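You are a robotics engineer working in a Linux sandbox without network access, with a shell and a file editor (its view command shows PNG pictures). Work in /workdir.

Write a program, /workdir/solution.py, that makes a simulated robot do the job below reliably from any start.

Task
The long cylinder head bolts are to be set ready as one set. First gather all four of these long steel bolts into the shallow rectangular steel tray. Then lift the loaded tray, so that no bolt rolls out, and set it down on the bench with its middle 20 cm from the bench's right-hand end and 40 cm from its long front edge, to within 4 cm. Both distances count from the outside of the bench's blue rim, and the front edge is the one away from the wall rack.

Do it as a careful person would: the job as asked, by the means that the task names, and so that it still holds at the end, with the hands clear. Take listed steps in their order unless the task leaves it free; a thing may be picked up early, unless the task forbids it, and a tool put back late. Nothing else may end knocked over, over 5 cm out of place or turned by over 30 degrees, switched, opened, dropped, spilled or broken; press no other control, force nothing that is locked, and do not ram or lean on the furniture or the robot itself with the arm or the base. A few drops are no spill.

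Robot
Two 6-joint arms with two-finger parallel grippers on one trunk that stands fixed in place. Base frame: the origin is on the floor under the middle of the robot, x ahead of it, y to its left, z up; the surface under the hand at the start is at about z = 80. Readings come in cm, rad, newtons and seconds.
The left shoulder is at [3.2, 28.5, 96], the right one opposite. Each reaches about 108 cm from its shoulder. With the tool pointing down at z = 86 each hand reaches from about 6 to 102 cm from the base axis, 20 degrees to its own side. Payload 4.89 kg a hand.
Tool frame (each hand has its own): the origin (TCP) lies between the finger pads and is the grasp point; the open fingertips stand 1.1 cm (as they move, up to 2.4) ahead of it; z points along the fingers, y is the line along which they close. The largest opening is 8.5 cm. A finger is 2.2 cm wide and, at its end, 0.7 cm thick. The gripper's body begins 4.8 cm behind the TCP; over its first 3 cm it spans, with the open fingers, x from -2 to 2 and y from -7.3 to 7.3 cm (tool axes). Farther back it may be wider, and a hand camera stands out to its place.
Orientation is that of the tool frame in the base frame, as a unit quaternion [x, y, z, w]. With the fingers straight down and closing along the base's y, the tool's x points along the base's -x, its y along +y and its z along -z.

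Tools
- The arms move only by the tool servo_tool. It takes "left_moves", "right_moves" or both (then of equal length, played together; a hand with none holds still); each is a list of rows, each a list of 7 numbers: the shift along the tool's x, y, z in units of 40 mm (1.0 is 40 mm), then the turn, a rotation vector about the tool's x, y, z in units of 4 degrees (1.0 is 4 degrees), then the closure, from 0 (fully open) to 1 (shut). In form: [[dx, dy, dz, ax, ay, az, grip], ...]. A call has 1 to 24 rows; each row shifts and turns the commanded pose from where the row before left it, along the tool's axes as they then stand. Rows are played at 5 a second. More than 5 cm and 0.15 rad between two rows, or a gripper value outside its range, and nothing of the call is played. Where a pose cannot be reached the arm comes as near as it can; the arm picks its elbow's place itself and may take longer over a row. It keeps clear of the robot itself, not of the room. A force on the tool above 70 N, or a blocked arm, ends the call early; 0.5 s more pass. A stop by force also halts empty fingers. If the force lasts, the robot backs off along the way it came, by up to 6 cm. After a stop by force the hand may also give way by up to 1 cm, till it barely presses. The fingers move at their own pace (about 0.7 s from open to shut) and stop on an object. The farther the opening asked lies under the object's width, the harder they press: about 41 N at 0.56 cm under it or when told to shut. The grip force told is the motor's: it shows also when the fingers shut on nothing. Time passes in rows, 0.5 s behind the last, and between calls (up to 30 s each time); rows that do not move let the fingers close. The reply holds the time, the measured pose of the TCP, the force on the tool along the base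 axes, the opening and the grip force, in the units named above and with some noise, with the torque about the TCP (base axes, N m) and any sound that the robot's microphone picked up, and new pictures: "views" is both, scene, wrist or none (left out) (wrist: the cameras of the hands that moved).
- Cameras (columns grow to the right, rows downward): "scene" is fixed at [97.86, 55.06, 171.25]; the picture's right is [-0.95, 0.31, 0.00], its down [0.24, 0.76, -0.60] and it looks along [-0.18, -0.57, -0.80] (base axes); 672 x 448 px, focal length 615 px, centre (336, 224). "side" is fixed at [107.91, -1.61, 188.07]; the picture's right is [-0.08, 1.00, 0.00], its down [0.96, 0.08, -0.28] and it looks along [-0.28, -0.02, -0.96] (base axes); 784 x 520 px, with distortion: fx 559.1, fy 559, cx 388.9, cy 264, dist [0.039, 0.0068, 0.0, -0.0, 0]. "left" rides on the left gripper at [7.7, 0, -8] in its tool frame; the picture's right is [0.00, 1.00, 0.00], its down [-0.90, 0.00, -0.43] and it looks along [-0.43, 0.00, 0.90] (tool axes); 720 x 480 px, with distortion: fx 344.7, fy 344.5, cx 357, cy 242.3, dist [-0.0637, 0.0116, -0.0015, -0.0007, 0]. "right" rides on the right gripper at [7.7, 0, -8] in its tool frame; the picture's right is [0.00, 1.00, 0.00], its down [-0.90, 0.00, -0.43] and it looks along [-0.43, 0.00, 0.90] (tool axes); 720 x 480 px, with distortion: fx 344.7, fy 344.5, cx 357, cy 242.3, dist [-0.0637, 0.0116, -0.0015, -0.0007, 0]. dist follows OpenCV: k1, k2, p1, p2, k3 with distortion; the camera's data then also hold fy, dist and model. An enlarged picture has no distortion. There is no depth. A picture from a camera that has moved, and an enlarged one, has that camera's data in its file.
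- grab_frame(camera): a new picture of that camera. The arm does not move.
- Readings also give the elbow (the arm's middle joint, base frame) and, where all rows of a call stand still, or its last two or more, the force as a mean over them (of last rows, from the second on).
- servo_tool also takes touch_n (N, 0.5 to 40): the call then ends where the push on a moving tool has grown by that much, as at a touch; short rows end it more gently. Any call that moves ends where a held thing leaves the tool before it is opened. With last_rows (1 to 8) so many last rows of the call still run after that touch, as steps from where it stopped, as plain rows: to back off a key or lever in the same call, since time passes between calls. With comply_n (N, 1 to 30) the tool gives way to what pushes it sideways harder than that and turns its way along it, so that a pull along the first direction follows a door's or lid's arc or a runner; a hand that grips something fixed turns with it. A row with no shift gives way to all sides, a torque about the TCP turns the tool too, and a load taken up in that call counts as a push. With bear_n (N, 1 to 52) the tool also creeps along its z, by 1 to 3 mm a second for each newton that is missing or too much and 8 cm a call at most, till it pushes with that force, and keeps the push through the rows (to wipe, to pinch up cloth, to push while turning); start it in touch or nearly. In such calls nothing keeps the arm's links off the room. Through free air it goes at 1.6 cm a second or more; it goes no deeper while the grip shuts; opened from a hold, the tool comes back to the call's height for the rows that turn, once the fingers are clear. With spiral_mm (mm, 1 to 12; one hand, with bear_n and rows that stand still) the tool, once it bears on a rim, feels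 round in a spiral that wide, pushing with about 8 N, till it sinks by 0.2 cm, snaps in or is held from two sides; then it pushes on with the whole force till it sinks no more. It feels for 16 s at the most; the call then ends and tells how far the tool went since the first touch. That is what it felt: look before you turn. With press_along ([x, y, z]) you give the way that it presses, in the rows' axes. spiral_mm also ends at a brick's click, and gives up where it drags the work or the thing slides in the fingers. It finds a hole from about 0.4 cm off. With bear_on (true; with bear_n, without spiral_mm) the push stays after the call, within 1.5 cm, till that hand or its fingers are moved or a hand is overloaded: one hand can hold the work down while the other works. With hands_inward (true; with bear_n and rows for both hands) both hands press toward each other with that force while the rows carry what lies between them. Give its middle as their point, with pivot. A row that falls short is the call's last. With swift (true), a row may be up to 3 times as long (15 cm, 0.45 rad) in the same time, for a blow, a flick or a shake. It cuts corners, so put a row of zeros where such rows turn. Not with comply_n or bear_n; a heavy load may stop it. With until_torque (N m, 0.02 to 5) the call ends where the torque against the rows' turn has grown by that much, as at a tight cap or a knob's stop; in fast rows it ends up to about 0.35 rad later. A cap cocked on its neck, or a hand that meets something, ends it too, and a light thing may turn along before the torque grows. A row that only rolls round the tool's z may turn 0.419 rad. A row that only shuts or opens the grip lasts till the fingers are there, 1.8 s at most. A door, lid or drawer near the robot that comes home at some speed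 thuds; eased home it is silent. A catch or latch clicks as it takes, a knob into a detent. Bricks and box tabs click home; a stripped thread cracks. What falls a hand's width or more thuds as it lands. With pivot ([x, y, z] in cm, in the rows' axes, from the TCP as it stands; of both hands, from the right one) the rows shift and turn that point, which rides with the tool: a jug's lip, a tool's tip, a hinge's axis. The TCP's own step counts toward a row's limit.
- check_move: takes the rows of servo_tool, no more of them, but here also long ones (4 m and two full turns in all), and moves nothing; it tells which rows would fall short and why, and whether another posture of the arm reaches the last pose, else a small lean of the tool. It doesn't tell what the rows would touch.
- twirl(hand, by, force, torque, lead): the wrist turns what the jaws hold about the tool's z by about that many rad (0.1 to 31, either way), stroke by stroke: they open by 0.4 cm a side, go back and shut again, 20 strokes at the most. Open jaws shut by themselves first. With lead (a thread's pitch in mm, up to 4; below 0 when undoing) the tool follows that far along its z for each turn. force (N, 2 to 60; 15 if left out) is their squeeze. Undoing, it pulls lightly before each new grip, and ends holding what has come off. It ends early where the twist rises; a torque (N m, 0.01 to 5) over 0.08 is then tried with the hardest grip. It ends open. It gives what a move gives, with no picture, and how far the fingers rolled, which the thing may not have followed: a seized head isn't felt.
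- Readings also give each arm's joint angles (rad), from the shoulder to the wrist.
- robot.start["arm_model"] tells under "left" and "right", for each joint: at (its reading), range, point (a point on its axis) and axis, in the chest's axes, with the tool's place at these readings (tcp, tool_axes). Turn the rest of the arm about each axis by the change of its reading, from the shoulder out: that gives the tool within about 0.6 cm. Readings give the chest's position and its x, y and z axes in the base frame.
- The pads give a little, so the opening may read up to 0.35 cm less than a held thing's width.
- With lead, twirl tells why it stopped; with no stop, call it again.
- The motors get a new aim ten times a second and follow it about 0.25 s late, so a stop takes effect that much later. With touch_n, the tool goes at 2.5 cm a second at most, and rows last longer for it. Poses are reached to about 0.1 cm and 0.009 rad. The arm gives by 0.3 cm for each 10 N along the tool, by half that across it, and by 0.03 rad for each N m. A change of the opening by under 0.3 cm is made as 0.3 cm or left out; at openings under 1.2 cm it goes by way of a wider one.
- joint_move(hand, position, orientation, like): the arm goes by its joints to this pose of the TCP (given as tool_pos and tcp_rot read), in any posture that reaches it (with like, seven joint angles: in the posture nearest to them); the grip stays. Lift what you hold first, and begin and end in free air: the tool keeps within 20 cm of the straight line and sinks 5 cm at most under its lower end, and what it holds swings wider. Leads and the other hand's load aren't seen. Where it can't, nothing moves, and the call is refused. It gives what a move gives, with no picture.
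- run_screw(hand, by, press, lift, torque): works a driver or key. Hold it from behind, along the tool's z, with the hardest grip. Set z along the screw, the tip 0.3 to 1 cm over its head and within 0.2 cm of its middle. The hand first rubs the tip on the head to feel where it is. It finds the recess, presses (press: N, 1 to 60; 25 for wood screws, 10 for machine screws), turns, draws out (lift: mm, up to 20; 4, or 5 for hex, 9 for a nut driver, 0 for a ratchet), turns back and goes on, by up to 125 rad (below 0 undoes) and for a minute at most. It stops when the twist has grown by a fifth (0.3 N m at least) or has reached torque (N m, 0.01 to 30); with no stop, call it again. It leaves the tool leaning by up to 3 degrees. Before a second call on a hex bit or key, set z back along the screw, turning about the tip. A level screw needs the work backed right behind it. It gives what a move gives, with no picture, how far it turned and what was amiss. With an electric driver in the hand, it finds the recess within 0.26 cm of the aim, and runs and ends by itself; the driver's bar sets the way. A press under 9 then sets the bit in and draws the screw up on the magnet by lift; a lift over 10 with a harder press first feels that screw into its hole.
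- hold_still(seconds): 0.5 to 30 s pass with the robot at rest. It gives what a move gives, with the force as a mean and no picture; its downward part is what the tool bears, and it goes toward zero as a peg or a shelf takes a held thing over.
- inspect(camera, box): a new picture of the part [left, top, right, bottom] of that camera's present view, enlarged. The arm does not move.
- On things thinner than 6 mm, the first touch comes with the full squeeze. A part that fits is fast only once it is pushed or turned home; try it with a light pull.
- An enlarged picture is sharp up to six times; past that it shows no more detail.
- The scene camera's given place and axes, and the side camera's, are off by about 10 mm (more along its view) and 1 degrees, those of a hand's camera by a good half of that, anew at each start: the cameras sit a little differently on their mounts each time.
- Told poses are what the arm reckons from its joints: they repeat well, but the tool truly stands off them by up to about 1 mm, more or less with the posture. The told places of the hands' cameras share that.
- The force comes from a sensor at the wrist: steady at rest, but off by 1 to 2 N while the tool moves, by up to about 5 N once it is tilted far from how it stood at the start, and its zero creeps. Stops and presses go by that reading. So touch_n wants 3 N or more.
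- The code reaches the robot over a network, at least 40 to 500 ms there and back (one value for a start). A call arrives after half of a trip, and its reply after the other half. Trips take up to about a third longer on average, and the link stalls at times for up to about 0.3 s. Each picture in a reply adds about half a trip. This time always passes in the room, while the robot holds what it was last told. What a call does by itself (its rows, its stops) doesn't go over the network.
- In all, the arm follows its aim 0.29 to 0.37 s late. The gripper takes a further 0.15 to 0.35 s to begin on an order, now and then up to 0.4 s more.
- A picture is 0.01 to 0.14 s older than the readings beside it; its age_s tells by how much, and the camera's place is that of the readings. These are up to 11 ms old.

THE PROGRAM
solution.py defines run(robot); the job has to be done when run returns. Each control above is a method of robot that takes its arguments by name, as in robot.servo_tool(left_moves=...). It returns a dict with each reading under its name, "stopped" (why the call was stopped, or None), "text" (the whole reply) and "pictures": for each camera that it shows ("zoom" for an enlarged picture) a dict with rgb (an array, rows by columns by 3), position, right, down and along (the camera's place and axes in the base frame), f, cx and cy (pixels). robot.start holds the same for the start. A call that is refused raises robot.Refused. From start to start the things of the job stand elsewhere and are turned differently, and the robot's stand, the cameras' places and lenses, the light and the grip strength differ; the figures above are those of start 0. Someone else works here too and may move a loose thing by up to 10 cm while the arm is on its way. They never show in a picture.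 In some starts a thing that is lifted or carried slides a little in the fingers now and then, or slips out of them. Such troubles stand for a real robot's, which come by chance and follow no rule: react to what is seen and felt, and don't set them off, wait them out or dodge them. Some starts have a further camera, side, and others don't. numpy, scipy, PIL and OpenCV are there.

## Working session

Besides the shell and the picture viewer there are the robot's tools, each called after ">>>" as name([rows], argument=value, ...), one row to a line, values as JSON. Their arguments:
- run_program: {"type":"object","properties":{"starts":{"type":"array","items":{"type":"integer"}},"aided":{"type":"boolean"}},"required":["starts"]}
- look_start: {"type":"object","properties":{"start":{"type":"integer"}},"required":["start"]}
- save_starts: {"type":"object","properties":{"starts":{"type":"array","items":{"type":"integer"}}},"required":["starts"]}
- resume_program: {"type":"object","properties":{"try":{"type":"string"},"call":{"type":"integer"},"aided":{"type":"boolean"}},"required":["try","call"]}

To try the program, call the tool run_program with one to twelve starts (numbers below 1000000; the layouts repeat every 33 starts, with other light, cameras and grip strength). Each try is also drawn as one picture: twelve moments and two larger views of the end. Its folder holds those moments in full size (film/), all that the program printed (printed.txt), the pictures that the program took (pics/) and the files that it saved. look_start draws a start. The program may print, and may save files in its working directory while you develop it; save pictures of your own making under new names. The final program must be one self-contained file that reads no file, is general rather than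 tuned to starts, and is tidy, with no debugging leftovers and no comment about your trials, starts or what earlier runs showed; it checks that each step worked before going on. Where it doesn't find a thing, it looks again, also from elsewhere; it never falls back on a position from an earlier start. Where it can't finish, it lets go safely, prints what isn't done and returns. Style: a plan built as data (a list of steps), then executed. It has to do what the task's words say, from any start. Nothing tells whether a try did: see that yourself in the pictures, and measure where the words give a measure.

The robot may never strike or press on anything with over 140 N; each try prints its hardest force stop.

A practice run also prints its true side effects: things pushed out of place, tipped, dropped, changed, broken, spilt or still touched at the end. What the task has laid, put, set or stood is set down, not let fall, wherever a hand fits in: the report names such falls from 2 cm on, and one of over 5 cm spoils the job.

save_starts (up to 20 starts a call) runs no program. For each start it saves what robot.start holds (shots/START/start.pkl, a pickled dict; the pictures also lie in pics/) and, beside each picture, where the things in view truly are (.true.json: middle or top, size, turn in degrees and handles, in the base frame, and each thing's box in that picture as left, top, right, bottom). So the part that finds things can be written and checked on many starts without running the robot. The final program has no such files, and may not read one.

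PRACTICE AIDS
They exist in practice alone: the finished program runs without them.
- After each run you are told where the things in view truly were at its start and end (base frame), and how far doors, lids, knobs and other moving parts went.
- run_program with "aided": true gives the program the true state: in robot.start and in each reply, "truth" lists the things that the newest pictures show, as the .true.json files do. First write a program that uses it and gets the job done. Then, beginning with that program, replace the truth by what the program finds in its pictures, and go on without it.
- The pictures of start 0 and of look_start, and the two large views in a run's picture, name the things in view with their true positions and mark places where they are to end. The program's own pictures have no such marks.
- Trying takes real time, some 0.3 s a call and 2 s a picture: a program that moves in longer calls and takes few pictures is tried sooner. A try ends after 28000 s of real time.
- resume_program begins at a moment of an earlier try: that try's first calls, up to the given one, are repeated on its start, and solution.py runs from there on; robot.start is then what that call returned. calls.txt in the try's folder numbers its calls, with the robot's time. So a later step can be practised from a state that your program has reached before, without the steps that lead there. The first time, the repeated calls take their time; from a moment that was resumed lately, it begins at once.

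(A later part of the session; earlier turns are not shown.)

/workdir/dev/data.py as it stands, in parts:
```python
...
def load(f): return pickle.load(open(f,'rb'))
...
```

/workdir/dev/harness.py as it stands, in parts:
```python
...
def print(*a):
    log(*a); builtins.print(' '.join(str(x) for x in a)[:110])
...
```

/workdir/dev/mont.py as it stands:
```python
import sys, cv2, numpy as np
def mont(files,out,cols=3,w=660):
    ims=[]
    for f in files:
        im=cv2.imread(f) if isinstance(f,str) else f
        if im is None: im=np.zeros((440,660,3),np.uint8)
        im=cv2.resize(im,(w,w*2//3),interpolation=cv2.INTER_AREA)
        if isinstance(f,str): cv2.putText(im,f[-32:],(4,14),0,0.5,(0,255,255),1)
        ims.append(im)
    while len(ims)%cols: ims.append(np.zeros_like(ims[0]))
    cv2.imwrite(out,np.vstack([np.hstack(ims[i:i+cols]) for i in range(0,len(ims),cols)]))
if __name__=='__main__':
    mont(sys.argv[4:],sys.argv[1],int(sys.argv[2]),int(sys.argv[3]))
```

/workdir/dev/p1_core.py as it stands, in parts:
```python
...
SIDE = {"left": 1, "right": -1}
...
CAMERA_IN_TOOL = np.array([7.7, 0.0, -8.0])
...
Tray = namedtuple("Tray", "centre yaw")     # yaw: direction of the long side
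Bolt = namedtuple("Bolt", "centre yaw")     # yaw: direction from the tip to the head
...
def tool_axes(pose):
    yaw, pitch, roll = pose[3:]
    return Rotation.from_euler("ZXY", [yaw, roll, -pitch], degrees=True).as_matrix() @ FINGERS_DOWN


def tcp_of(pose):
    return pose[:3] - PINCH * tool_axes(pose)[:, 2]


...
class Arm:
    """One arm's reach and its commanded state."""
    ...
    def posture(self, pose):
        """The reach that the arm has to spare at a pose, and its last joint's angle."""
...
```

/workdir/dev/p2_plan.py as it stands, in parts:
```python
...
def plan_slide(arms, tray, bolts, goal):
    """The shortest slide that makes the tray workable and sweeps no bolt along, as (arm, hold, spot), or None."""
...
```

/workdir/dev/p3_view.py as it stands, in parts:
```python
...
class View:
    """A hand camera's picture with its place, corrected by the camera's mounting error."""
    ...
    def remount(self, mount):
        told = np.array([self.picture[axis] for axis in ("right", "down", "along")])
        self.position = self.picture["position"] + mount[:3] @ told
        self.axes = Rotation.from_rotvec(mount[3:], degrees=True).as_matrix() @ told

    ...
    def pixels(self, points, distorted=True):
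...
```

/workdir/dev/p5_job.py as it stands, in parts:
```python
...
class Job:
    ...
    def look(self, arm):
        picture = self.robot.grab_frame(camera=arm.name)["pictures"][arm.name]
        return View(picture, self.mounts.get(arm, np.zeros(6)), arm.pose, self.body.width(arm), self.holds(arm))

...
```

>>> run_program(starts=[13,20,2,8,17,4,11,18])

```text
start 13: the program ran to its end; ended at 641 s after 258 calls; force stops 0; side effects: none; picture: runs/014_start13/film.png
truly, at the start (base frame, cm): cylinder head bolt middle [78.5, 9.0, 80.7], turned -90.0 degrees; cam cap tray top [96.6, 3.1, 80.3], turned 84.0 degrees; cylinder head bolt middle [78.5, -1.0, 80.7], turned -90.0 degrees; cylinder head bolt middle [78.5, -11.0, 80.7], turned -90.0 degrees; cylinder head bolt middle [78.5, -21.0, 80.7], turned -90.0 degrees; cam cap tray middle [96.6, 3.1, 81.1], turned 84.0 degrees; far end of the workbench top [90.0, -6.0, 80.0], turned -90.0 degrees
truly, at the end (base frame, cm): cylinder head bolt middle [103.7, 10.6, 81.2], turned -5.0 degrees; cam cap tray top [98.3, 11.5, 80.3], turned 84.0 degrees; cylinder head bolt middle [101.3, 13.5, 81.2], turned -6.0 degrees; cylinder head bolt middle [98.5, 11.5, 81.1], turned 174.0 degrees; cylinder head bolt middle [95.9, 12.1, 81.1], turned 174.0 degrees; cam cap tray middle [98.3, 11.5, 81.1], turned 84.0 degrees; far end of the workbench top [90.0, -6.0, 80.0], turned -90.0 degrees
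Setback in 'lay bolt 1 in the tray': the tray has been moved
Setback in 'lay bolt 2 in the tray': a bolt is not where it was
Setback in 'lay bolt 3 in the tray': the bolt met something above the tray's floor
Setback in 'carry the tray to its place': the tray has been moved
Setback in 'carry the tray to its place': the fingers missed
Setback in 'carry the tray to its place': the tray has been moved
Not done: lay bolt 4 in the tray; carry the tray to its place; clear the hands

start 20: the program ran to its end; ended at 370 s after 148 calls; force stops 0; side effects: none; picture: runs/014_start20/film.png
truly, at the start (base frame, cm): cylinder head bolt middle [73.5, 9.0, 80.7], turned -90.0 degrees; cam cap tray top [91.0, 4.0, 80.3], turned -90.0 degrees; cylinder head bolt middle [73.5, -1.0, 80.7], turned -90.0 degrees; cylinder head bolt middle [73.5, -11.0, 80.7], turned -90.0 degrees; cylinder head bolt middle [73.5, -21.0, 80.7], turned -90.0 degrees; cam cap tray middle [91.0, 4.0, 81.1], turned -90.0 degrees; far end of the workbench top [85.0, -6.0, 80.0], turned -90.0 degrees
truly, at the end (base frame, cm): cylinder head bolt middle [93.5, -20.3, 81.1], turned -164.0 degrees; cam cap tray top [89.3, -21.8, 80.3], turned -75.0 degrees; cylinder head bolt middle [91.2, -19.0, 81.2], turned -165.0 degrees; cylinder head bolt middle [86.7, -19.8, 81.1], turned -164.0 degrees; cylinder head bolt middle [85.2, -22.6, 81.1], turned -165.0 degrees; cam cap tray middle [89.3, -21.8, 81.1], turned -75.0 degrees; far end of the workbench top [85.0, -6.0, 80.0], turned -90.0 degrees; socket middle [110.0, -31.0, 81.4], turned -90.0 degrees
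Setback in 'lay bolt 1 in the tray': the tray has been moved
Setback in 'lay bolt 2 in the tray': a bolt is not where it was
Setback in 'carry the tray to its place': the tray has been moved
Setback in 'carry the tray to its place': a finger met something on its way down
Done: the loaded tray stands 0.3 cm from its place.

start 2: the program ran to its end; ended at 668 s after 232 calls; force stops 0; side effects: none; picture: runs/014_start2/film.png
truly, at the start (base frame, cm): cylinder head bolt middle [73.5, 19.0, 80.7], turned -90.0 degrees; cam cap tray top [92.0, 14.6, 80.3], turned 79.0 degrees; cylinder head bolt middle [73.5, 9.0, 80.7], turned -90.0 degrees; cylinder head bolt middle [73.5, -1.0, 80.7], turned -90.0 degrees; cylinder head bolt middle [73.5, -11.0, 80.7], turned -90.0 degrees; cam cap tray middle [92.0, 14.6, 81.1], turned 79.0 degrees; far end of the workbench top [85.0, 4.0, 80.0], turned -90.0 degrees
truly, at the end (base frame, cm): cylinder head bolt middle [92.6, -13.6, 81.1], turned -26.0 degrees; cam cap tray top [88.6, -11.7, 80.3], turned 64.0 degrees; cylinder head bolt middle [88.9, -15.2, 81.1], turned -27.0 degrees; cylinder head bolt middle [87.9, -11.4, 81.1], turned -25.0 degrees; cylinder head bolt middle [85.3, -10.2, 81.1], turned -25.0 degrees; cam cap tray middle [88.6, -11.7, 81.1], turned 64.0 degrees; far end of the workbench top [85.0, 4.0, 80.0], turned -90.0 degrees; socket middle [110.0, -21.0, 81.4], turned -90.0 degrees
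Setback in 'lay bolt 1 in the tray': the tray has been moved
Setback in 'lay bolt 2 in the tray': a bolt is not where it was
Setback in 'lay bolt 3 in the tray': the bolt met something above the tray's floor
Setback in 'carry the tray to its place': the tray has been moved
Setback in 'carry the tray to its place': a finger met something on its way down
Done: the loaded tray stands 0.3 cm from its place.

start 8: the program ran to its end; ended at 430 s after 176 calls; force stops 0; side effects: none; picture: runs/014_start8/film.png
truly, at the start (base frame, cm): cylinder head bolt middle [78.5, 9.0, 80.7], turned -90.0 degrees; cam cap tray top [97.3, 2.7, 80.3], turned -86.0 degrees; cylinder head bolt middle [78.5, -1.0, 80.7], turned -90.0 degrees; cylinder head bolt middle [78.5, -11.0, 80.7], turned -90.0 degrees; cylinder head bolt middle [78.5, -21.0, 80.7], turned -90.0 degrees; cam cap tray middle [97.3, 2.7, 81.1], turned -86.0 degrees; far end of the workbench top [90.0, -6.0, 80.0], turned -90.0 degrees
truly, at the end (base frame, cm): cylinder head bolt middle [98.5, -21.2, 81.1], turned -174.0 degrees; cam cap tray top [94.0, -22.0, 80.3], turned -85.0 degrees; cylinder head bolt middle [95.9, -21.7, 81.2], turned -174.0 degrees; cylinder head bolt middle [93.1, -21.7, 81.1], turned -175.0 degrees; cylinder head bolt middle [90.2, -22.1, 81.1], turned -175.0 degrees; cam cap tray middle [94.0, -22.0, 81.1], turned -85.0 degrees; far end of the workbench top [90.0, -6.0, 80.0], turned -90.0 degrees; socket middle [115.0, -31.0, 81.4], turned -90.0 degrees
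Setback in 'lay bolt 1 in the tray': the tray has been moved
Setback in 'lay bolt 2 in the tray': the fingers missed
Setback in 'carry the tray to its place': the tray has been moved
Setback in 'carry the tray to its place': the fingers missed
Done: the loaded tray stands 0.1 cm from its place.

start 17: the program ran to its end; ended at 384 s after 164 calls; force stops 0; side effects: none; picture: runs/014_start17/film.png
truly, at the start (base frame, cm): cylinder head bolt middle [73.5, 14.0, 80.7], turned -90.0 degrees; cam cap tray top [92.9, 9.7, 80.3], turned -174.0 degrees; cylinder head bolt middle [73.5, 4.0, 80.7], turned -90.0 degrees; cylinder head bolt middle [73.5, -6.0, 80.7], turned -90.0 degrees; cylinder head bolt middle [73.5, -16.0, 80.7], turned -90.0 degrees; cam cap tray middle [92.9, 9.7, 81.1], turned -174.0 degrees; far end of the workbench top [85.0, -1.0, 80.0], turned -90.0 degrees
truly, at the end (base frame, cm): cylinder head bolt middle [89.1, -21.1, 81.1], turned -84.0 degrees; cam cap tray top [89.0, -16.7, 80.3], turned -174.0 degrees; cylinder head bolt middle [89.0, -18.5, 81.1], turned -84.0 degrees; cylinder head bolt middle [88.7, -15.6, 81.1], turned -84.0 degrees; cylinder head bolt middle [88.4, -12.9, 81.1], turned -84.0 degrees; cam cap tray middle [89.0, -16.7, 81.1], turned -174.0 degrees; far end of the workbench top [85.0, -1.0, 80.0], turned -90.0 degrees; socket middle [110.0, -26.0, 81.4], turned -90.0 degrees
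Setback in 'lay bolt 1 in the tray': the tray has been moved
Setback in 'lay bolt 2 in the tray': a finger met something on its way down
Setback in 'lay bolt 3 in the tray': the bolt met something above the tray's floor
Setback in 'carry the tray to its place': the tray has been moved
Setback in 'carry the tray to its place': a finger met something on its way down
Done: the loaded tray stands 0.2 cm from its place.

start 4: the program ran to its end; ended at 798 s after 287 calls; force stops 0; side effects: none; picture: runs/014_start4/film.png
truly, at the start (base frame, cm): cylinder head bolt middle [73.5, 9.0, 80.7], turned -90.0 degrees; cam cap tray top [90.6, 2.1, 80.3], turned -92.0 degrees; cylinder head bolt middle [73.5, -1.0, 80.7], turned -90.0 degrees; cylinder head bolt middle [73.5, -11.0, 80.7], turned -90.0 degrees; cylinder head bolt middle [73.5, -21.0, 80.7], turned -90.0 degrees; cam cap tray middle [90.6, 2.1, 81.1], turned -92.0 degrees; far end of the workbench top [85.0, -6.0, 80.0], turned -90.0 degrees
truly, at the end (base frame, cm): cylinder head bolt middle [93.5, -22.1, 81.1], turned -179.0 degrees; cam cap tray top [89.0, -22.2, 80.3], turned -90.0 degrees; cylinder head bolt middle [90.0, -20.0, 81.2], turned 8.0 degrees; cylinder head bolt middle [87.3, -21.1, 81.1], turned -2.0 degrees; cylinder head bolt middle [85.0, -23.3, 81.2], turned 180.0 degrees; cam cap tray middle [89.0, -22.2, 81.1], turned -90.0 degrees; far end of the workbench top [85.0, -6.0, 80.0], turned -90.0 degrees; socket middle [110.0, -31.0, 81.4], turned -90.0 degrees
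Setback in 'lay bolt 1 in the tray': the tray has been moved
Setback in 'lay bolt 2 in the tray': a bolt is not where it was
Setback in 'lay bolt 4 in the tray': stopped in row 11 (left hand): the held thing left the tool; the commande
Setback in 'carry the tray to its place': the tray has been moved
Setback in 'carry the tray to its place': a finger met something on its way down
Setback in 'carry the tray to its place': a finger met something on its way down
Setback in 'carry the tray to its place': a finger met something on its way down
Setback in 'carry the tray to its place': a finger met something on its way down
Setback in 'carry the tray to its place': a finger met something on its way down
Setback in 'carry the tray to its place': a finger met something on its way down
Setback in 'carry the tray to its place': a finger met something on its way down
Setback in 'carry the tray to its place': stopped in row 7 (right hand): the held thing left the tool; the com
Setback in 'carry the tray to its place': stopped in row 6 (right hand): the held thing left the tool; the com
Setback in 'carry the tray to its place': stopped in row 10 (right hand): the held thing left the tool; the co
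Done: the loaded tray stands 0.2 cm from its place.

start 11: the program ran to its end; ended at 1146 s after 360 calls; force stops 0; side effects: none; picture: runs/014_start11/film.png
truly, at the start (base frame, cm): cylinder head bolt middle [73.5, 9.0, 80.7], turned -90.0 degrees; cam cap tray top [92.7, 3.3, 80.3], turned -74.0 degrees; cylinder head bolt middle [73.5, -1.0, 80.7], turned -90.0 degrees; cylinder head bolt middle [73.5, -11.0, 80.7], turned -90.0 degrees; cylinder head bolt middle [73.5, -21.0, 80.7], turned -90.0 degrees; cam cap tray middle [92.7, 3.3, 81.1], turned -74.0 degrees; far end of the workbench top [85.0, -6.0, 80.0], turned -90.0 degrees
truly, at the end (base frame, cm): cylinder head bolt middle [93.6, -21.7, 81.2], turned -177.0 degrees; cam cap tray top [89.1, -22.0, 80.3], turned -86.0 degrees; cylinder head bolt middle [91.3, -23.9, 81.1], turned -177.0 degrees; cylinder head bolt middle [86.0, -22.0, 81.1], turned -177.0 degrees; cylinder head bolt middle [88.8, -22.0, 81.2], turned -175.0 degrees; cam cap tray middle [89.1, -22.0, 81.1], turned -86.0 degrees; far end of the workbench top [85.0, -6.0, 80.0], turned -90.0 degrees; socket middle [110.0, -31.0, 81.4], turned -90.0 degrees
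Setback in 'lay bolt 1 in the tray': the tray has been moved
Setback in 'lay bolt 2 in the tray': a bolt is not where it was
Setback in 'lay bolt 3 in the tray': stopped in row 4 (left hand): the arm was blocked; the commanded pose is 
Setback in 'lay bolt 3 in the tray': stopped in row 4 (left hand): the arm was blocked; the commanded pose is 
Setback in 'lay bolt 3 in the tray': stopped in row 4 (left hand): the arm was blocked (forearm on something o
Setback in 'lay bolt 3 in the tray': a finger met something on its way down
Setback in 'lay bolt 3 in the tray': a bolt lies out of reach
Setback in 'lay bolt 4 in the tray': a bolt lies out of reach
Setback in 'lay bolt 4 in the tray': a bolt lies out of reach
Setback in 'lay bolt 4 in the tray': a bolt lies out of reach
Setback in 'lay bolt 4 in the tray': a bolt lies out of reach
Setback in 'lay bolt 4 in the tray': a bolt lies out of reach
Setback in 'lay bolt 4 in the tray': a bolt lies out of reach
Setback in 'make room to work at the tray': a finger met something on its way down
While letting go: stopped in row 3 (left hand): the arm was blocked (hand on something outside); the commanded
Setback in 'carry the tray to its place': the tray has been moved
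Setback in 'carry the tray to its place': a finger met something on its way down
Done: the loaded tray stands 0.2 cm from its place.

start 18: the program ran to its end; ended at 416 s after 163 calls; force stops 0; side effects: none; picture: runs/014_start18/film.png
truly, at the start (base frame, cm): cylinder head bolt middle [68.5, 9.0, 80.7], turned -90.0 degrees; cam cap tray top [84.7, 2.9, 80.3], turned 89.0 degrees; cylinder head bolt middle [68.5, -1.0, 80.7], turned -90.0 degrees; cylinder head bolt middle [68.5, -11.0, 80.7], turned -90.0 degrees; cylinder head bolt middle [68.5, -21.0, 80.7], turned -90.0 degrees; cam cap tray middle [84.7, 2.9, 81.1], turned 89.0 degrees; far end of the workbench top [80.0, -6.0, 80.0], turned -90.0 degrees
truly, at the end (base frame, cm): cylinder head bolt middle [88.0, -22.1, 81.1], turned -179.0 degrees; cam cap tray top [83.8, -22.1, 80.3], turned 89.0 degrees; cylinder head bolt middle [85.6, -22.3, 81.1], turned -1.0 degrees; cylinder head bolt middle [90.0, -22.7, 81.1], turned 90.0 degrees; cylinder head bolt middle [82.8, -22.2, 81.1], turned -1.0 degrees; cam cap tray middle [83.8, -22.1, 81.1], turned 89.0 degrees; far end of the workbench top [80.0, -6.0, 80.0], turned -90.0 degrees; socket middle [105.0, -31.0, 81.4], turned -90.0 degrees
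Setback in 'lay bolt 1 in the tray': the tray has been moved
Setback in 'lay bolt 2 in the tray': a bolt is not where it was
Setback in 'lay bolt 2 in the tray': a finger met something on its way down
Setback in 'carry the tray to its place': the tray has been moved
Setback in 'carry the tray to its place': the fingers missed
Done: the loaded tray stands 0.0 cm from its place.
```

```bash
cd /workdir/runs; echo == 13; cut -c1-170 014_start13/log.txt | awk '/INJECT tray/{q++} q>=3{print}' | head -60; echo == 11; grep -n "blocked" 014_start11/log.txt | cut -c1-260
```

```text
== 13
 346.6 INJECT tray belief [98.29 11.51] -> [89.61  9.67]
 346.6 carry_tray 1
 359.6   move [('left', array([-0.01, -0.01,  0.01]), 2.16), ('right', array([-0.01,  0.01, -0.01]), 2.2)] 
 361.6    -> tray [89.61  9.67] 83.8 (92.8,11.5,85i) (95.2,9.2,82i) (87.3,10.3,-98i) (90.0,9.7,-98i) stowed 4 cpu 0.1
 361.6 Setback in 'carry the tray to its place': the fingers missed
 365.3 survey 0
 372.3   look 40 survey left [ 74.67   4.25 111.58   0.02  -1.11  -7.58]
 381.2   look 41 survey left [ 82.85   5.02 107.49 -89.9   -6.23  18.42]
 388.0   look 42 inspect_tray left [ 91.28  10.46 102.   -60.02   4.66  16.63]
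 388.0    -> tray [98.27 11.51] 83.8 (101.3,13.4,85i) (103.9,11.3,82i) (96.0,12.2,-98i) (98.7,11.6,-98i) stowed 4 cpu 13.3
 388.0 carry_tray 2
 401.6   look 43 confirm_tray left [96.84 21.47 86.56 -6.2  35.03  0.04]
 401.6    -> tray [98.27 11.51] 83.8 (101.3,13.4,85i) (103.9,11.3,82i) (96.0,12.2,-98i) (98.7,11.6,-98i) stowed 4 cpu 0.3
 401.6 Setback in 'carry the tray to its place': the tray has been moved
 403.1 survey 0
 413.8   look 44 survey left [ 74.66   4.25 111.6   -0.01  -1.07  -7.62]
 422.6   look 45 survey left [ 82.83   5.03 107.5  -90.01  -6.24  18.46]
 428.2   look 46 inspect_tray left [ 91.27  10.47 102.   -59.94   4.69  16.6 ]
 428.2    -> tray [98.27 11.47] 83.8 (101.7,15.3,82) (104.0,11.6,82i) (96.0,12.2,-98i) (98.7,11.5,-98i) stowed 4 cpu 13.3
 428.2 load_bolt 0
 437.0   move [('left', array([ 0.  , -0.02,  0.01]), 0.0)] 
 439.8   move [('left', array([0.01, 0.  , 0.  ]), 0.0)] 
 443.1   look 47 inspect_tray left [ 91.77  14.58 101.94  -6.21  15.32  -6.16]
 443.1    -> tray [98.28 11.47] 84.0 (98.7,10.5,-98i) (95.8,12.2,-95i) (101.7,15.3,82) (104.0,11.6,83i) stowed 4 cpu 2.9
 443.1 load_bolt 1
 450.8   move [('left', array([-0.  , -0.02, -0.01]), 0.0)] 
 453.6   move [('left', array([ 0.  , -0.02, -0.01]), 0.0)] 
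 456.9   look 48 inspect_tray left [ 91.78  14.59 101.94  -5.88  15.3   -6.37]
 456.9    -> tray [98.29 11.47] 84.0 (98.5,10.6,-98i) (95.8,12.2,-95i) (101.7,15.3,82) (104.0,11.6,83i) stowed 4 cpu 2.4
 456.9 load_bolt 2
 464.9   move [('left', array([ 0.  , -0.02,  0.01]), 0.0)] 
 467.7   move [('left', array([ 0.  , -0.01,  0.01]), 0.0)] 
 471.1   look 49 inspect_tray left [ 91.79  14.61 101.96  -6.05  15.35  -6.35]
 471.1    -> tray [98.3  11.47] 84.0 (98.6,10.6,-98i) (95.8,12.2,-95i) (101.7,15.3,82) (104.0,11.6,83i) stowed 4 cpu 2.5
 471.1 load_bolt 3
 479.3   move [('left', array([ 0.  , -0.01, -0.01]), 0.0)] 
 482.1   move [('left', array([ 0.  , -0.02, -0.01]), 0.0)] 
 485.4   look 50 inspect_tray left [ 91.81  14.61 101.94  -5.92  15.41  -6.39]
 485.4    -> tray [98.26 11.47] 84.0 (95.8,12.2,-95i) (98.6,10.5,-98i) (101.5,15.3,75) (103.9,11.6,83i) stowed 4 cpu 2.6
 485.4 load_bolt 4
 493.7   move [('left', array([-0.01, -0.  ,  0.  ]), 0.0)] 
 496.4   move [('left', array([ 0.02,  0.01, -0.01]), 0.0)] 
 499.9   look 51 inspect_tray left [ 91.76  14.61 101.96  -5.94  15.3   -6.33]
 499.9    -> tray [98.29 11.47] 84.0 (98.9,12.8,85i) (96.0,12.2,-98i) (101.5,15.4,75) (104.0,11.6,83i) stowed 4 cpu 2.5
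 499.9 load_bolt 5
 508.0   move [('left', array([-0.01,  0.  , -0.  ]), 0.0)] 
 510.8   move [('left', array([-0.  , -0.01, -0.  ]), 0.0)] 
 514.1   look 52 inspect_tray left [ 91.82  14.6  101.95  -6.02  15.35  -6.38]
 514.1    -> tray [98.3  11.47] 84.0 (96.0,12.2,-98i) (98.9,12.8,85i) (101.5,15.4,75) (104.0,11.6,83i) stowed 4 cpu 2.4
 514.1 load_bolt 6
 522.1   move [('left', array([-0.01,  0.02, -0.01]), 0.0)] 
 524.9   move [('left', array([-0.  ,  0.02, -0.02]), 0.0)] 
 528.3   look 53 inspect_tray left [ 91.8   14.62 101.95  -6.06  15.35  -6.41]
 528.3    -> tray [98.29 11.47] 84.0 (98.7,10.5,-98i) (96.0,12.2,-98i) (101.5,15.4,75) (104.0,11.6,83i) stowed 4 cpu 2.9
 528.3 load_bolt 7
 535.9   move [('left', array([-0.01,  0.  , -0.01]), 0.0)] 
 538.7   move [('left', array([ 0.  , -0.01,  0.  ]), 0.0)] 
 542.1   look 54 inspect_tray left [ 91.79  14.64 101.95  -5.93  15.38  -6.43]
 542.1    -> tray [98.3  11.47] 84.0 (96.0,12.2,-98i) (98.7,10.5,-98i) (101.5,15.4,75) (104.0,11.6,83i) stowed 4 cpu 3.0
 542.1 load_bolt 8
== 11
67: 277.9   move [('left', array([-0.18, -2.6 ,  0.42]), 0.92)] stopped in row 4 (left hand): the arm was blocked; the commanded pose is now the measured 
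69: 281.4 Setback in 'lay bolt 3 in the tray': stopped in row 4 (left hand): the arm was blocked; the commanded pose is now the measured one
80: 339.8   move [('left', array([-0.36, -3.27,  0.55]), 0.92)] stopped in row 4 (left hand): the arm was blocked; the commanded pose is now the measured 
82: 343.3 Setback in 'lay bolt 3 in the tray': stopped in row 4 (left hand): the arm was blocked; the commanded pose is now the measured one
93: 402.9   move [('left', array([-0.35, -3.31,  0.69]), 0.92)] stopped in row 4 (left hand): the arm was blocked (forearm on something outside); the comm
95: 406.5 Setback in 'lay bolt 3 in the tray': stopped in row 4 (left hand): the arm was blocked (forearm on something outside); the commanded pose is now the measured one
214: 929.1   move [('left', array([-0.52, -1.01, -4.86]), 2.24)] stopped in row 3 (left hand): the arm was blocked (hand on something outside); the command
215: 929.1 While letting go: stopped in row 3 (left hand): the arm was blocked (hand on something outside); the commanded pose is now the measured one
```

```bash
cd /workdir/runs; cut -c1-190 014_start11/log.txt | awk '/INJECT tray/{q++} q>=1{print}' | grep -v "look .* survey" | head -75
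```

```text
 232.9 INJECT tray belief [100.13   6.5 ] -> [97.71 -1.91]
 242.4   move [('left', array([-0.04, -0.08,  0.93]), 0.92)] stopped in row 4 (left hand): the force on the tool changed by as much as was asked; the c
 248.6   look 27 inspect_tray left [ 88.42  -1.38 101.17 -74.68   5.6   22.7 ]
 248.6    -> tray [100.13   6.55] 105.0 (102.9,5.1,-75i) (98.3,-2.7,-72) (104.7,6.4,-75i) (73.3,-20.9,-2) stowed 3 cpu 3.8
 248.6 load_bolt 1
 260.4   look 28 look_closely left [ 97.84  -1.14  88.   107.53 -44.97   0.07]
 267.9   move [('left', array([0.01, 0.01, 0.  ]), 2.24)] 
 274.9   look 29 confirm_tray left [ 99.84   6.06  84.65 105.   -45.     0.  ]
 277.9   move [('left', array([-0.18, -2.6 ,  0.42]), 0.92)] stopped in row 4 (left hand): the arm was blocked; the commanded pose is now the measured 
 281.4    -> tray [100.13   6.55] 105.0 (102.9,5.1,-75i) (104.7,6.4,-75i) (73.3,-20.9,-2) stowed 3 cpu 1.8
 281.4 Setback in 'lay bolt 3 in the tray': stopped in row 4 (left hand): the arm was blocked; the commanded pose is now the measured one
 284.1   move [('left', array([0., 0., 0.]), 0.92)] 
 288.2 survey 0
 309.8   look 32 inspect_tray left [ 91.53   6.67 101.44 -60.09   9.17  18.93]
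 309.8    -> tray [100.14   6.49] 105.0 (102.9,4.9,-75i) (98.4,-3.3,-75) (104.9,6.2,-75i) (73.5,-20.9,-2) stowed 3 cpu 11.8
 309.8 load_bolt 2
 322.0   look 33 look_closely left [ 97.71  -0.8   88.01 105.04 -45.07   0.01]
 329.5   move [('left', array([-0.01,  0.  ,  0.01]), 2.24)] 
 336.1   look 34 confirm_tray left [ 99.86   6.    84.65 105.   -45.     0.  ]
 339.8   move [('left', array([-0.36, -3.27,  0.55]), 0.92)] stopped in row 4 (left hand): the arm was blocked; the commanded pose is now the measured 
 343.3    -> tray [100.14   6.49] 105.0 (102.9,4.9,-75i) (104.9,6.2,-75i) (73.5,-20.9,-2) stowed 3 cpu 1.9
 343.3 Setback in 'lay bolt 3 in the tray': stopped in row 4 (left hand): the arm was blocked; the commanded pose is now the measured one
 346.0   move [('left', array([0., 0., 0.]), 0.92)] 
 350.1 survey 0
 373.0   look 37 inspect_tray left [ 91.58   6.53 101.46 -60.03   9.22  18.93]
 373.0    -> tray [100.14   6.5 ] 105.0 (102.9,4.9,-75i) (98.2,-3.3,-75) (105.0,6.2,-78i) (73.5,-20.9,-2) stowed 3 cpu 12.1
 373.0 load_bolt 3
 384.9   look 38 look_closely left [ 97.57  -0.81  88.   104.98 -44.94   0.  ]
 392.4   move [('left', array([0.02, 0.  , 0.01]), 2.16)] 
 399.2   look 39 confirm_tray left [ 99.86   6.01  84.65 105.   -45.     0.  ]
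 402.9   move [('left', array([-0.35, -3.31,  0.69]), 0.92)] stopped in row 4 (left hand): the arm was blocked (forearm on something outside); the comm
 406.5    -> tray [100.14   6.5 ] 105.0 (102.9,4.9,-75i) (105.0,6.2,-78i) (73.5,-20.9,-2) stowed 3 cpu 1.9
 406.5 Setback in 'lay bolt 3 in the tray': stopped in row 4 (left hand): the arm was blocked (forearm on something outside); the commanded pose is now the measured one
 409.1   move [('left', array([0., 0., 0.]), 0.92)] 
 413.3 survey 0
 435.1   look 42 inspect_tray left [ 91.53   6.54 101.45 -60.03   9.22  18.93]
 435.1    -> tray [100.18   6.49] 105.0 (102.9,4.9,-75i) (98.1,-3.5,-72) (104.8,6.2,-75i) (73.3,-20.9,-2) stowed 3 cpu 13.6
 435.1 load_bolt 4
 446.7   look 43 look_closely left [ 97.61  -1.95  88.   107.52 -45.1   -0.02]
 454.0   move [('left', array([ 0.08, -0.05,  0.74]), 2.16)] stopped in row 6 (left hand): the force on the tool changed by as much as was asked; the c
 454.0    -> tray [100.18   6.49] 105.0 (102.9,4.9,-75i) (97.7,-3.6,-78) (104.8,6.2,-75i) (73.3,-20.9,-2) stowed 3 cpu 1.2
 454.0 Setback in 'lay bolt 3 in the tray': a finger met something on its way down
 455.9 survey 0
 478.5   look 46 inspect_tray left [ 91.46   6.58 101.43 -59.96   9.21  19.03]
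 478.5    -> tray [100.13   6.5 ] 105.0 (102.9,4.9,-75i) (104.8,6.1,-78i) (98.0,-3.5,-72) (73.3,-20.9,-2) stowed 3 cpu 13.1
 478.5 load_bolt 5
 490.1   look 47 look_closely left [ 97.56  -1.94  87.99 107.5  -45.07   0.02]
 490.1    -> tray [100.13   6.5 ] 105.0 (102.9,4.9,-75i) (104.8,6.1,-78i) (97.5,-3.6,-78) (73.3,-20.9,-2) stowed 3 cpu 1.2
 490.1 Setback in 'lay bolt 3 in the tray': a bolt lies out of reach
 490.1 survey 0
 515.7   look 50 inspect_tray left [ 91.47   6.56 101.43 -60.04   9.26  19.  ]
 515.7    -> tray [100.08   6.49] 105.0 (102.8,4.9,-75i) (104.7,6.2,-75i) (98.1,-3.4,-75) (73.3,-20.9,-2) stowed 3 cpu 14.6
 515.7 load_bolt 6
 530.5   move [('right', array([-0.02, -0.  , -0.01]), 0.0)] 
 535.6   move [('right', array([-0.01,  0.  ,  0.01]), 0.0)] 
 539.3   look 51 inspect_tray right [ 90.76   0.88 100.38  15.09  25.05   8.45]
 539.3    -> tray [100.38   9.37] 99.0 (103.0,7.5,-81i) (104.9,8.6,-81i) (98.1,-3.4,-75) (73.3,-20.9,-2) stowed 3 cpu 2.5
 539.3 load_bolt 7
 556.3   look 52 look_closely left [ 73.74 -20.88  88.    -2.5    9.93   0.06]
 563.5   move [('left', array([ 0.01,  0.01, -0.01]), 4.64)] 
 574.3   look 53 confirm_tray left [ 99.81  12.92  84.71 -81.    10.    20.  ]
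 580.0   move [('left', array([-0.01, -0.02, -0.01]), 0.92)] 
 586.1   look 54 inspect_tray left [ 91.84   7.84 101.39 -80.93  -2.15  22.1 ]
 586.1    -> tray [100.24   9.45] 98.8 (102.9,7.6,-82i) (100.1,9.4,-82i) (96.4,3.2,-80) (104.9,8.8,-82i) stowed 3 cpu 4.7
 586.1 load_bolt 0
 598.6   look 55 look_closely left [ 96.65   1.8   88.01  99.89 -44.99   0.01]
 598.6    -> tray [100.24   9.45] 98.8 (102.9,7.6,-82i) (100.1,9.4,-82i) (96.1,3.2,-82) (104.9,8.8,-82i) stowed 3 cpu 1.3
 598.6 Setback in 'lay bolt 4 in the tray': a bolt lies out of reach
 598.6 survey 0
 622.8   look 58 inspect_tray left [ 91.54   9.23 101.4  -60.02   8.69  19.63]
 622.8    -> tray [100.32   9.46] 99.0 (102.9,7.6,-80i) (105.0,8.7,-85i) (96.5,3.0,-78) (100.3,9.3,-82i) stowed 3 cpu 13.4
 622.8 load_bolt 1
 634.1   look 59 look_closely left [ 96.81   1.61  87.99 102.49 -44.94   0.01]
 634.1    -> tray [100.32   9.46] 99.0 (102.9,7.6,-80i) (105.0,8.7,-85i) (96.1,2.9,-80) (100.3,9.3,-82i) stowed 3 cpu 1.3
 634.1 Setback in 'lay bolt 4 in the tray': a bolt lies out of reach
```

```bash
cd /workdir/dev; ls ../runs/014_start11/film | head -30; python3 - <<'E'
from data import *
np.set_printoptions(precision=1,suppress=True)
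s=load('/workdir/shots/0/start.pkl'); m=s['arm_model']['left']
print(np.array(m['point'])+s['chest position'],np.array(m['axis']),np.array(m['tcp'])+s['chest position'],sep='\n')
a=Arm(s,'left'); print(a.span,a.wrist_link,a.wrist_offset,a.hand_length)
for p in ([100.5,7.3,84.65,105,-45,0],[99.84,6.06,84.65,105,-45,0],[92,24.3,81,0,20,0],[74,19,81,0,0,0]):
    p=np.array(p,float); z=tool_axes(p)[:,2]; print(p,'wrist',p[:3]-a.hand_length*z,a.posture(p))
E
sed -n 205,218p ../runs/014_start11/log.txt | cut -c1-200; grep -n "921\.\|92[0-9]\." ../runs/014_start11/calls.txt | cut -c1-200 | head
```

```text
00_0s.png
01_49s.png
02_81s.png
03_136s.png
04_205s.png
05_260s.png
06_373s.png
07_472s.png
08_656s.png
09_911s.png
10_1013s.png
11_1146s.png
[[  6.   42.   96. ]
 [  3.2  28.5  96. ]
 [  3.2  28.5  96. ]
 [  8.2  40.8 138.4]
 [ 45.6  33.1 129.5]
 [ 43.   20.7 129.5]
 [ 52.8  18.7 119.5]]
[[ 0.   0.  -1. ]
 [ 0.2  1.   0. ]
 [ 0.   0.   0. ]
 [ 0.2  1.   0. ]
 [-0.2 -1.   0. ]
 [ 1.  -0.2 -0. ]
 [ 0.   0.   1. ]]
[ 52.8  18.7 105.3]
81.69818251703515 10.003849603184777 -13.39614232694228 26.05576226873246
[100.5   7.3  84.7 105.  -45.    0. ] wrist [ 95.7  25.1 103.1] (np.float64(0.8673214818073234), np.float64(113.68435309420857))
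[ 99.8   6.1  84.7 105.  -45.    0. ] wrist [ 95.1  23.9 103.1] (np.float64(1.2508693100128738), np.float64(114.7296172632864))
[92.  24.3 81.   0.  20.   0. ] wrist [ 83.1  24.3 105.5] (np.float64(12.890641484450612), np.float64(2.9891577866374064))
[74. 19. 81.  0.  0.  0.] wrist [ 74.   19.  107.1] (np.float64(20.186612606466298), np.float64(7.933089296246607))
 893.1 load_bolt 8
 903.0   move [('left', array([ 0.  , -0.02, -0.01]), 0.0)] 
 906.5   move [('left', array([ 0.  , -0.02,  0.02]), 0.0)] 
 910.4   look 84 inspect_tray left [ 92.63  15.52 101.95  -6.    15.43  -5.95]
 910.4    -> tray [100.54  15.12] 78.0 (100.3,14.3,-105i) (95.2,10.0,-100) (102.1,11.3,-104i) (104.9,13.8,-104i) stowed 3 cpu 2.7
 910.4 slide_tray 0
 926.9   move [('left', array([ 0.  , -1.01,  1.38]), 2.28)] 
 926.9    -> tray [100.54  15.12] 78.0 (100.3,14.3,-105i) (95.2,10.0,-100) (102.1,11.3,-104i) (104.9,13.8,-104i) stowed 3 cpu 1.1
 926.9 Setback in 'make room to work at the tray': a finger met something on its way down
 929.1   move [('left', array([-0.52, -1.01, -4.86]), 2.24)] stopped in row 3 (left hand): the arm was blocked (hand on something outside); the command
 929.1 While letting go: stopped in row 3 (left hand): the arm was blocked (hand on something outside); the commanded pose is now the measured one
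 929.1 survey 0
 938.9   look 85 survey left [ 74.67   4.21 111.56   0.02  -1.11  -7.58]
 948.5   look 86 survey left [ 82.84   5.03 107.49 -89.96  -6.28  18.47]
287:287 920.5 s servo_tool
288:288 923.0 s servo_tool
289:289 926.9 s servo_tool
290:290 929.1 s servo_tool
```

View /workdir/runs/014_start11/film.png

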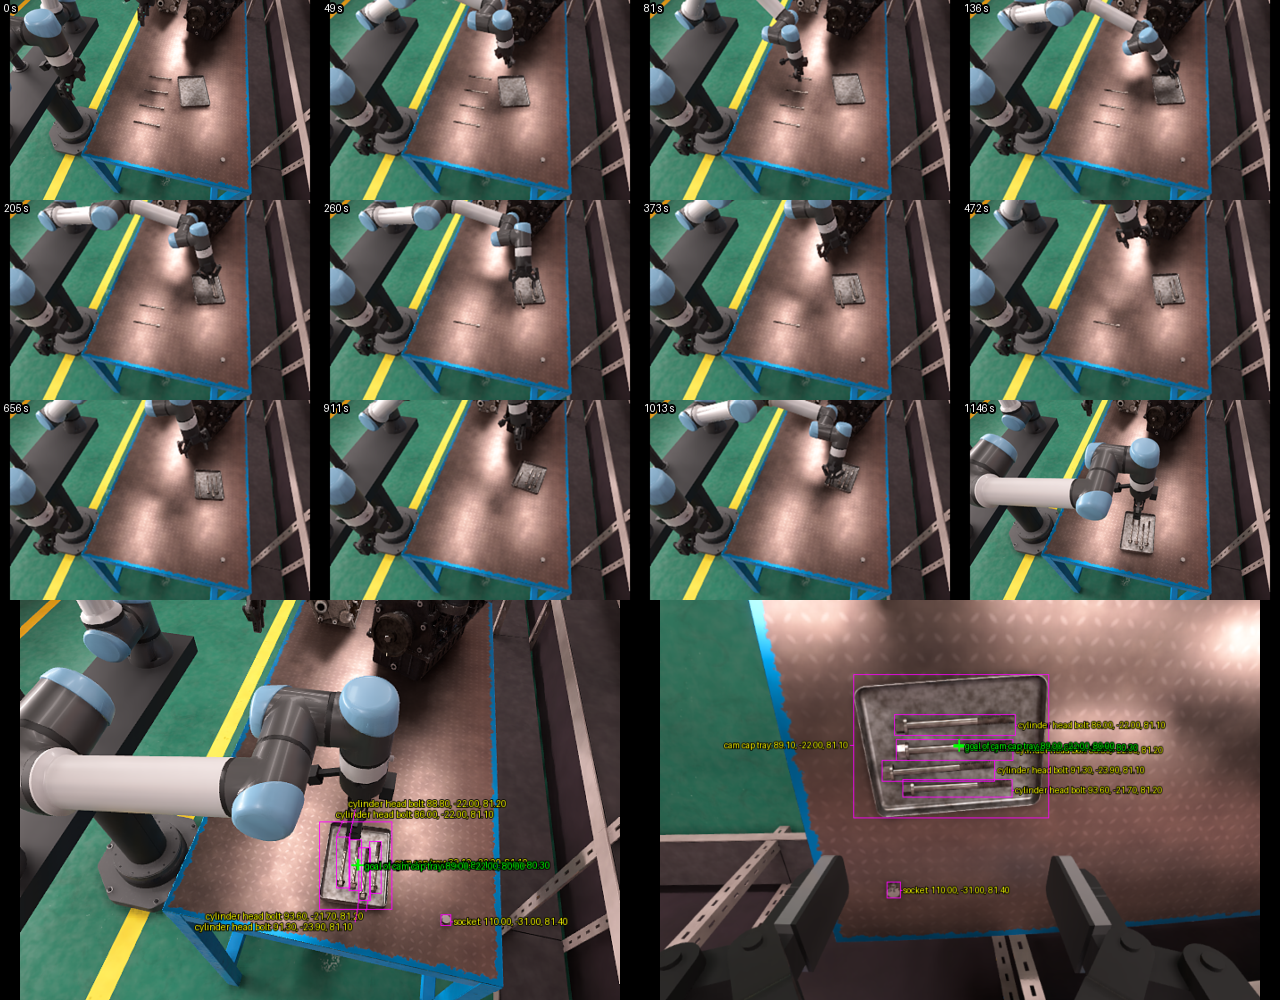

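```bash
cd /workdir/dev; python3 - <<'E'
from data import *
np.set_printoptions(precision=1,suppress=True)
s=load('/workdir/shots/11/start.pkl'); arms=[Arm(s,n) for n in SIDE]
for a in arms: print(a.base,a.wrist_offset)
tray=Tray(np.array([100.54,15.12]),78.); B=[Bolt(np.array(b[:2]),b[2]) for b in ((100.3,14.3,-105),(95.2,10.0,-100),(102.1,11.3,-104),(104.9,13.8,-104))]
a,h,spot=plan_slide(arms,tray,B,np.array([89,-22.])); print(a.name,h,spot,'wrist',h[:3]-a.hand_length*tool_axes(h)[:,2],'cam',tcp_of(h)+tool_axes(h)@CAMERA_IN_TOOL)
print(list(s['pictures']))
ims=[]
for f in sorted(glob.glob('/workdir/runs/014_start11/v00[1359]*'))+sorted(glob.glob('/workdir/runs/014_start11/v084*'))+sorted(glob.glob('/workdir/runs/014_start11/v086*')):
    d=load(f); print(f,d['arm'],d['pose'])
s0=load('/workdir/shots/0/start.pkl')
for cam in ('side','scene'):
    p=s0['pictures'][cam]; v=View.__new__(View); v.picture=p; v.remount(np.zeros(6)); im=cv2.resize(p['rgb'][...,::-1],None,fx=1.5,fy=1.5); im=np.clip(255*(im/255)**.6,0,255).astype(np.uint8).copy()
    for z,col in ((80,(0,255,0)),(100,(0,255,255)),(110,(0,0,255))):
        for y in (30,40,50):
            P=v.pixels(np.array([[x,y,z] for x in range(70,121,10)],float))*1.5
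            cv2.polylines(im,[P.astype(np.int32)],False,col,1)
            for q in P: cv2.circle(im,tuple(q.astype(int).tolist()),2,col,-1)
            cv2.putText(im,f'y{y}',tuple(P[0].astype(int).tolist()),0,.4,col)
    cv2.imwrite(f'm_{cam}.png',im)
E
```

```text
[ 6. 42. 96.] -13.401266098807998
[  6. -42.  96.] 13.398191075191901
left [102.6  24.7  81.4 168.  -20.    0. ] [96.6 16. ] wrist [ 93.9  26.5 105.8] cam [106.3  23.9  93.3]
['scene', 'right', 'left', 'side']
/workdir/runs/014_start11/v001_calibrate_cameras.pkl left [ 64.   22.  104.   -0.  -15.   -0.1]
/workdir/runs/014_start11/v003_calibrate_cameras.pkl left [ 70.  20. 102. -45. -15.   0.]
/workdir/runs/014_start11/v005_calibrate_cameras.pkl left [ 80.  18. 100. -90. -15.   0.]
/workdir/runs/014_start11/v009_calibrate_cameras.pkl left [ 60.  16.  92. -45.   0.  -0.]
/workdir/runs/014_start11/v084_inspect_tray.pkl left [ 92.6  15.5 101.9  -6.   15.4  -5.9]
/workdir/runs/014_start11/v086_survey.pkl left [ 82.8   5.  107.5 -90.   -6.3  18.5]
```

View /workdir/dev/m_side.png

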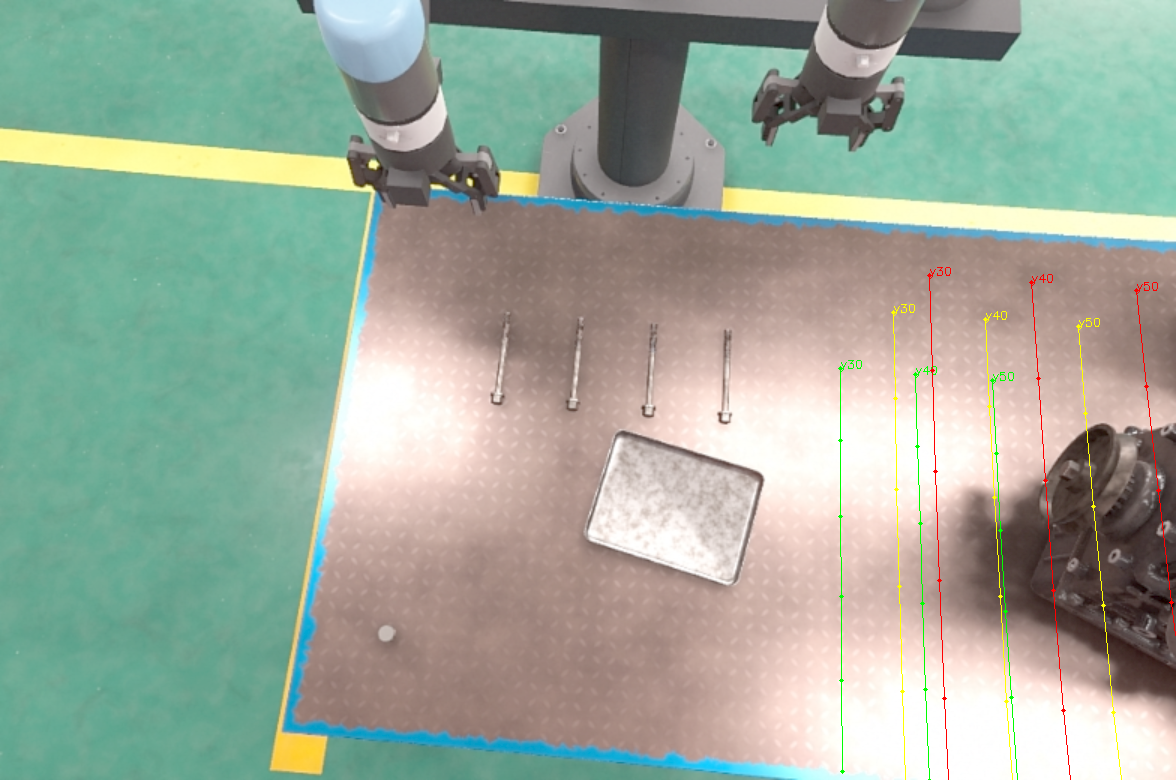

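```bash
cd /workdir/runs; cut -c1-200 014_start4/log.txt | awk '/INJECT tray/{q++} q>=3{print}' | grep -v "look .* survey\|survey 0\|Setback" | head -34; echo == 2; cut -c1-170 014_start2/log.txt | awk '/INJECT tray/{q++} q>=3{print}' | grep -v "look" | head -30
```

```text
 375.0 INJECT tray belief [97.74  2.63] -> [95.24 10.85]
 375.0 carry_tray 1
 387.7   move [('left', array([ 0.03, -0.06,  0.46]), 2.24), ('right', array([0.09, 0.01, 0.78]), 2.24)] stopped in row 5 (right hand): the force on the tool changed by as much as was asked; the 
 387.7    -> tray [95.24 10.85] 88.0 (91.6,9.8,-92i) (97.1,13.4,92i) (94.2,12.3,88i) (99.9,9.6,-88i) stowed 4 cpu 0.1
 412.2   look 43 inspect_tray left [ 89.28   3.19 101.52 -60.02  10.01  17.96]
 412.2    -> tray [97.74  2.55] 88.0 (94.1,1.5,-92i) (99.7,5.3,90i) (96.3,4.0,88i) (102.5,2.4,-88i) stowed 4 cpu 14.3
 412.2 carry_tray 2
 421.6   look 44 confirm_tray left [98.08 12.3  86.43 -2.06 24.95  0.04]
 424.9   move [('left', array([ 0.06, -0.06,  0.97]), 2.24), ('right', array([-0.01,  0.02,  0.45]), 2.24)] stopped in row 5 (left hand): the force on the tool changed by as much as was asked; the c
 424.9    -> tray [97.74  2.55] 88.0 (94.1,1.5,-92i) (99.7,5.3,90i) (96.3,4.0,88i) (102.5,2.4,-88i) stowed 4 cpu 0.2
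 448.0   look 47 inspect_tray left [ 89.29   3.2  101.51 -60.09   9.99  17.84]
 448.0    -> tray [97.74  2.58] 88.0 (94.1,1.5,-92i) (99.6,5.3,92i) (96.3,4.0,88i) (102.5,2.5,-88i) stowed 4 cpu 13.6
 448.0 carry_tray 3
 457.8   look 48 confirm_tray left [100.59  12.22  86.56  -1.98  35.01   0.  ]
 460.8   move [('left', array([ 0.07, -0.07,  1.67]), 2.27), ('right', array([ 0.01, -0.12,  1.32]), 2.24)] stopped in row 4 (left hand): the force on the tool changed by as much as was asked; the c
 460.8    -> tray [97.74  2.58] 88.0 (94.1,1.5,-92i) (99.6,5.3,92i) (96.3,4.0,88i) (102.5,2.5,-88i) stowed 4 cpu 0.3
 485.5   look 51 inspect_tray left [ 89.27   3.22 101.52 -60.04  10.07  17.92]
 485.5    -> tray [97.69  2.6 ] 88.0 (94.1,1.6,-92i) (99.6,5.3,92i) (96.4,4.0,88i) (102.5,1.4,-88i) stowed 4 cpu 14.4
 485.5 carry_tray 4
 495.4   look 52 confirm_tray left [100.51  12.26  86.56  -2.06  34.97   0.06]
 498.4   move [('left', array([0.09, 0.02, 1.64]), 2.2), ('right', array([0.1 , 0.01, 1.2 ]), 2.24)] stopped in row 4 (left hand): the force on the tool changed by as much as was asked; the c
 498.4    -> tray [97.69  2.6 ] 88.0 (94.1,1.6,-92i) (99.6,5.3,92i) (96.4,4.0,88i) (102.5,1.4,-88i) stowed 4 cpu 0.3
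 523.7   look 55 inspect_tray left [ 89.27   3.22 101.53 -60.05  10.01  17.88]
 523.7    -> tray [97.74  2.6 ] 88.0 (94.1,1.5,-92i) (99.6,5.2,92i) (96.3,4.0,88i) (102.4,1.4,-88i) stowed 4 cpu 14.8
 523.7 carry_tray 5
 533.4   look 56 confirm_tray left [98.08 12.32 86.43 -2.1  24.95  0.01]
 536.6   move [('left', array([0.07, 0.01, 0.94]), 2.2), ('right', array([-0.11, -0.02,  0.49]), 2.24)] stopped in row 5 (left hand): the force on the tool changed by as much as was asked; the c
 536.6    -> tray [97.74  2.6 ] 88.0 (94.1,1.5,-92i) (99.6,5.2,92i) (96.3,4.0,88i) (102.4,1.4,-88i) stowed 4 cpu 0.3
 562.8   look 59 inspect_tray left [ 89.29   3.2  101.52 -59.97  10.05  17.89]
 562.8    -> tray [97.74  2.6 ] 88.0 (94.1,1.5,-92i) (99.6,5.5,90i) (96.3,4.0,88i) (102.5,2.4,-88i) stowed 4 cpu 15.4
 562.8 carry_tray 6
 572.2   look 60 confirm_tray left [100.57  12.26  86.54  -2.03  34.91   0.05]
 575.2   move [('left', array([0.08, 0.01, 1.63]), 2.16), ('right', array([-0.04,  0.05,  1.15]), 2.24)] stopped in row 4 (left hand): the force on the tool changed by as much as was asked; the c
 575.2    -> tray [97.74  2.6 ] 88.0 (94.1,1.5,-92i) (99.6,5.5,90i) (96.3,4.0,88i) (102.5,2.4,-88i) stowed 4 cpu 0.3
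== 2
 538.7 INJECT tray belief [95.9  21.04] -> [96.67 14.4 ]
 538.7 carry_tray 1
 555.5   move [('left', array([-0.02, -0.04,  1.2 ]), 2.16), ('right', array([-0.06, -0.04,  0.83]), 2.2)] stopped in row 5 (left hand): the force on the tool changed by 
 555.5    -> tray [96.67 14.4 ] 79.0 (97.9,10.8,78i) (95.9,14.3,78i) (93.1,14.8,80i) (101.0,13.2,78i) stowed 4 cpu 0.1
 555.5 Setback in 'carry the tray to its place': a finger met something on its way down
 557.2 survey 0
 623.3    -> tray [95.9  21.06] 79.0 (97.1,17.5,78i) (95.1,21.0,78i) (92.3,21.4,80i) (100.1,20.0,78i) stowed 4 cpu 34.6
 623.3 carry_tray 2
 640.6   move [('left', array([ 0.02, -0.  ,  0.01]), 2.2), ('right', array([-0., -0., -0.]), 2.2)] 
 652.5   move [('left', array([0., 0., 0.]), 0.28), ('right', array([0., 0., 0.]), 0.28)] 
 667.7    -> tray [ 88.48 -11.56] 64.0 (88.9,-15.1,62i) (92.6,-13.3,62i) (85.2,-9.9,65i) (87.9,-11.1,65i) stowed 4 cpu 2.5
 667.7 Done: the loaded tray stands 0.3 cm from its place.
```

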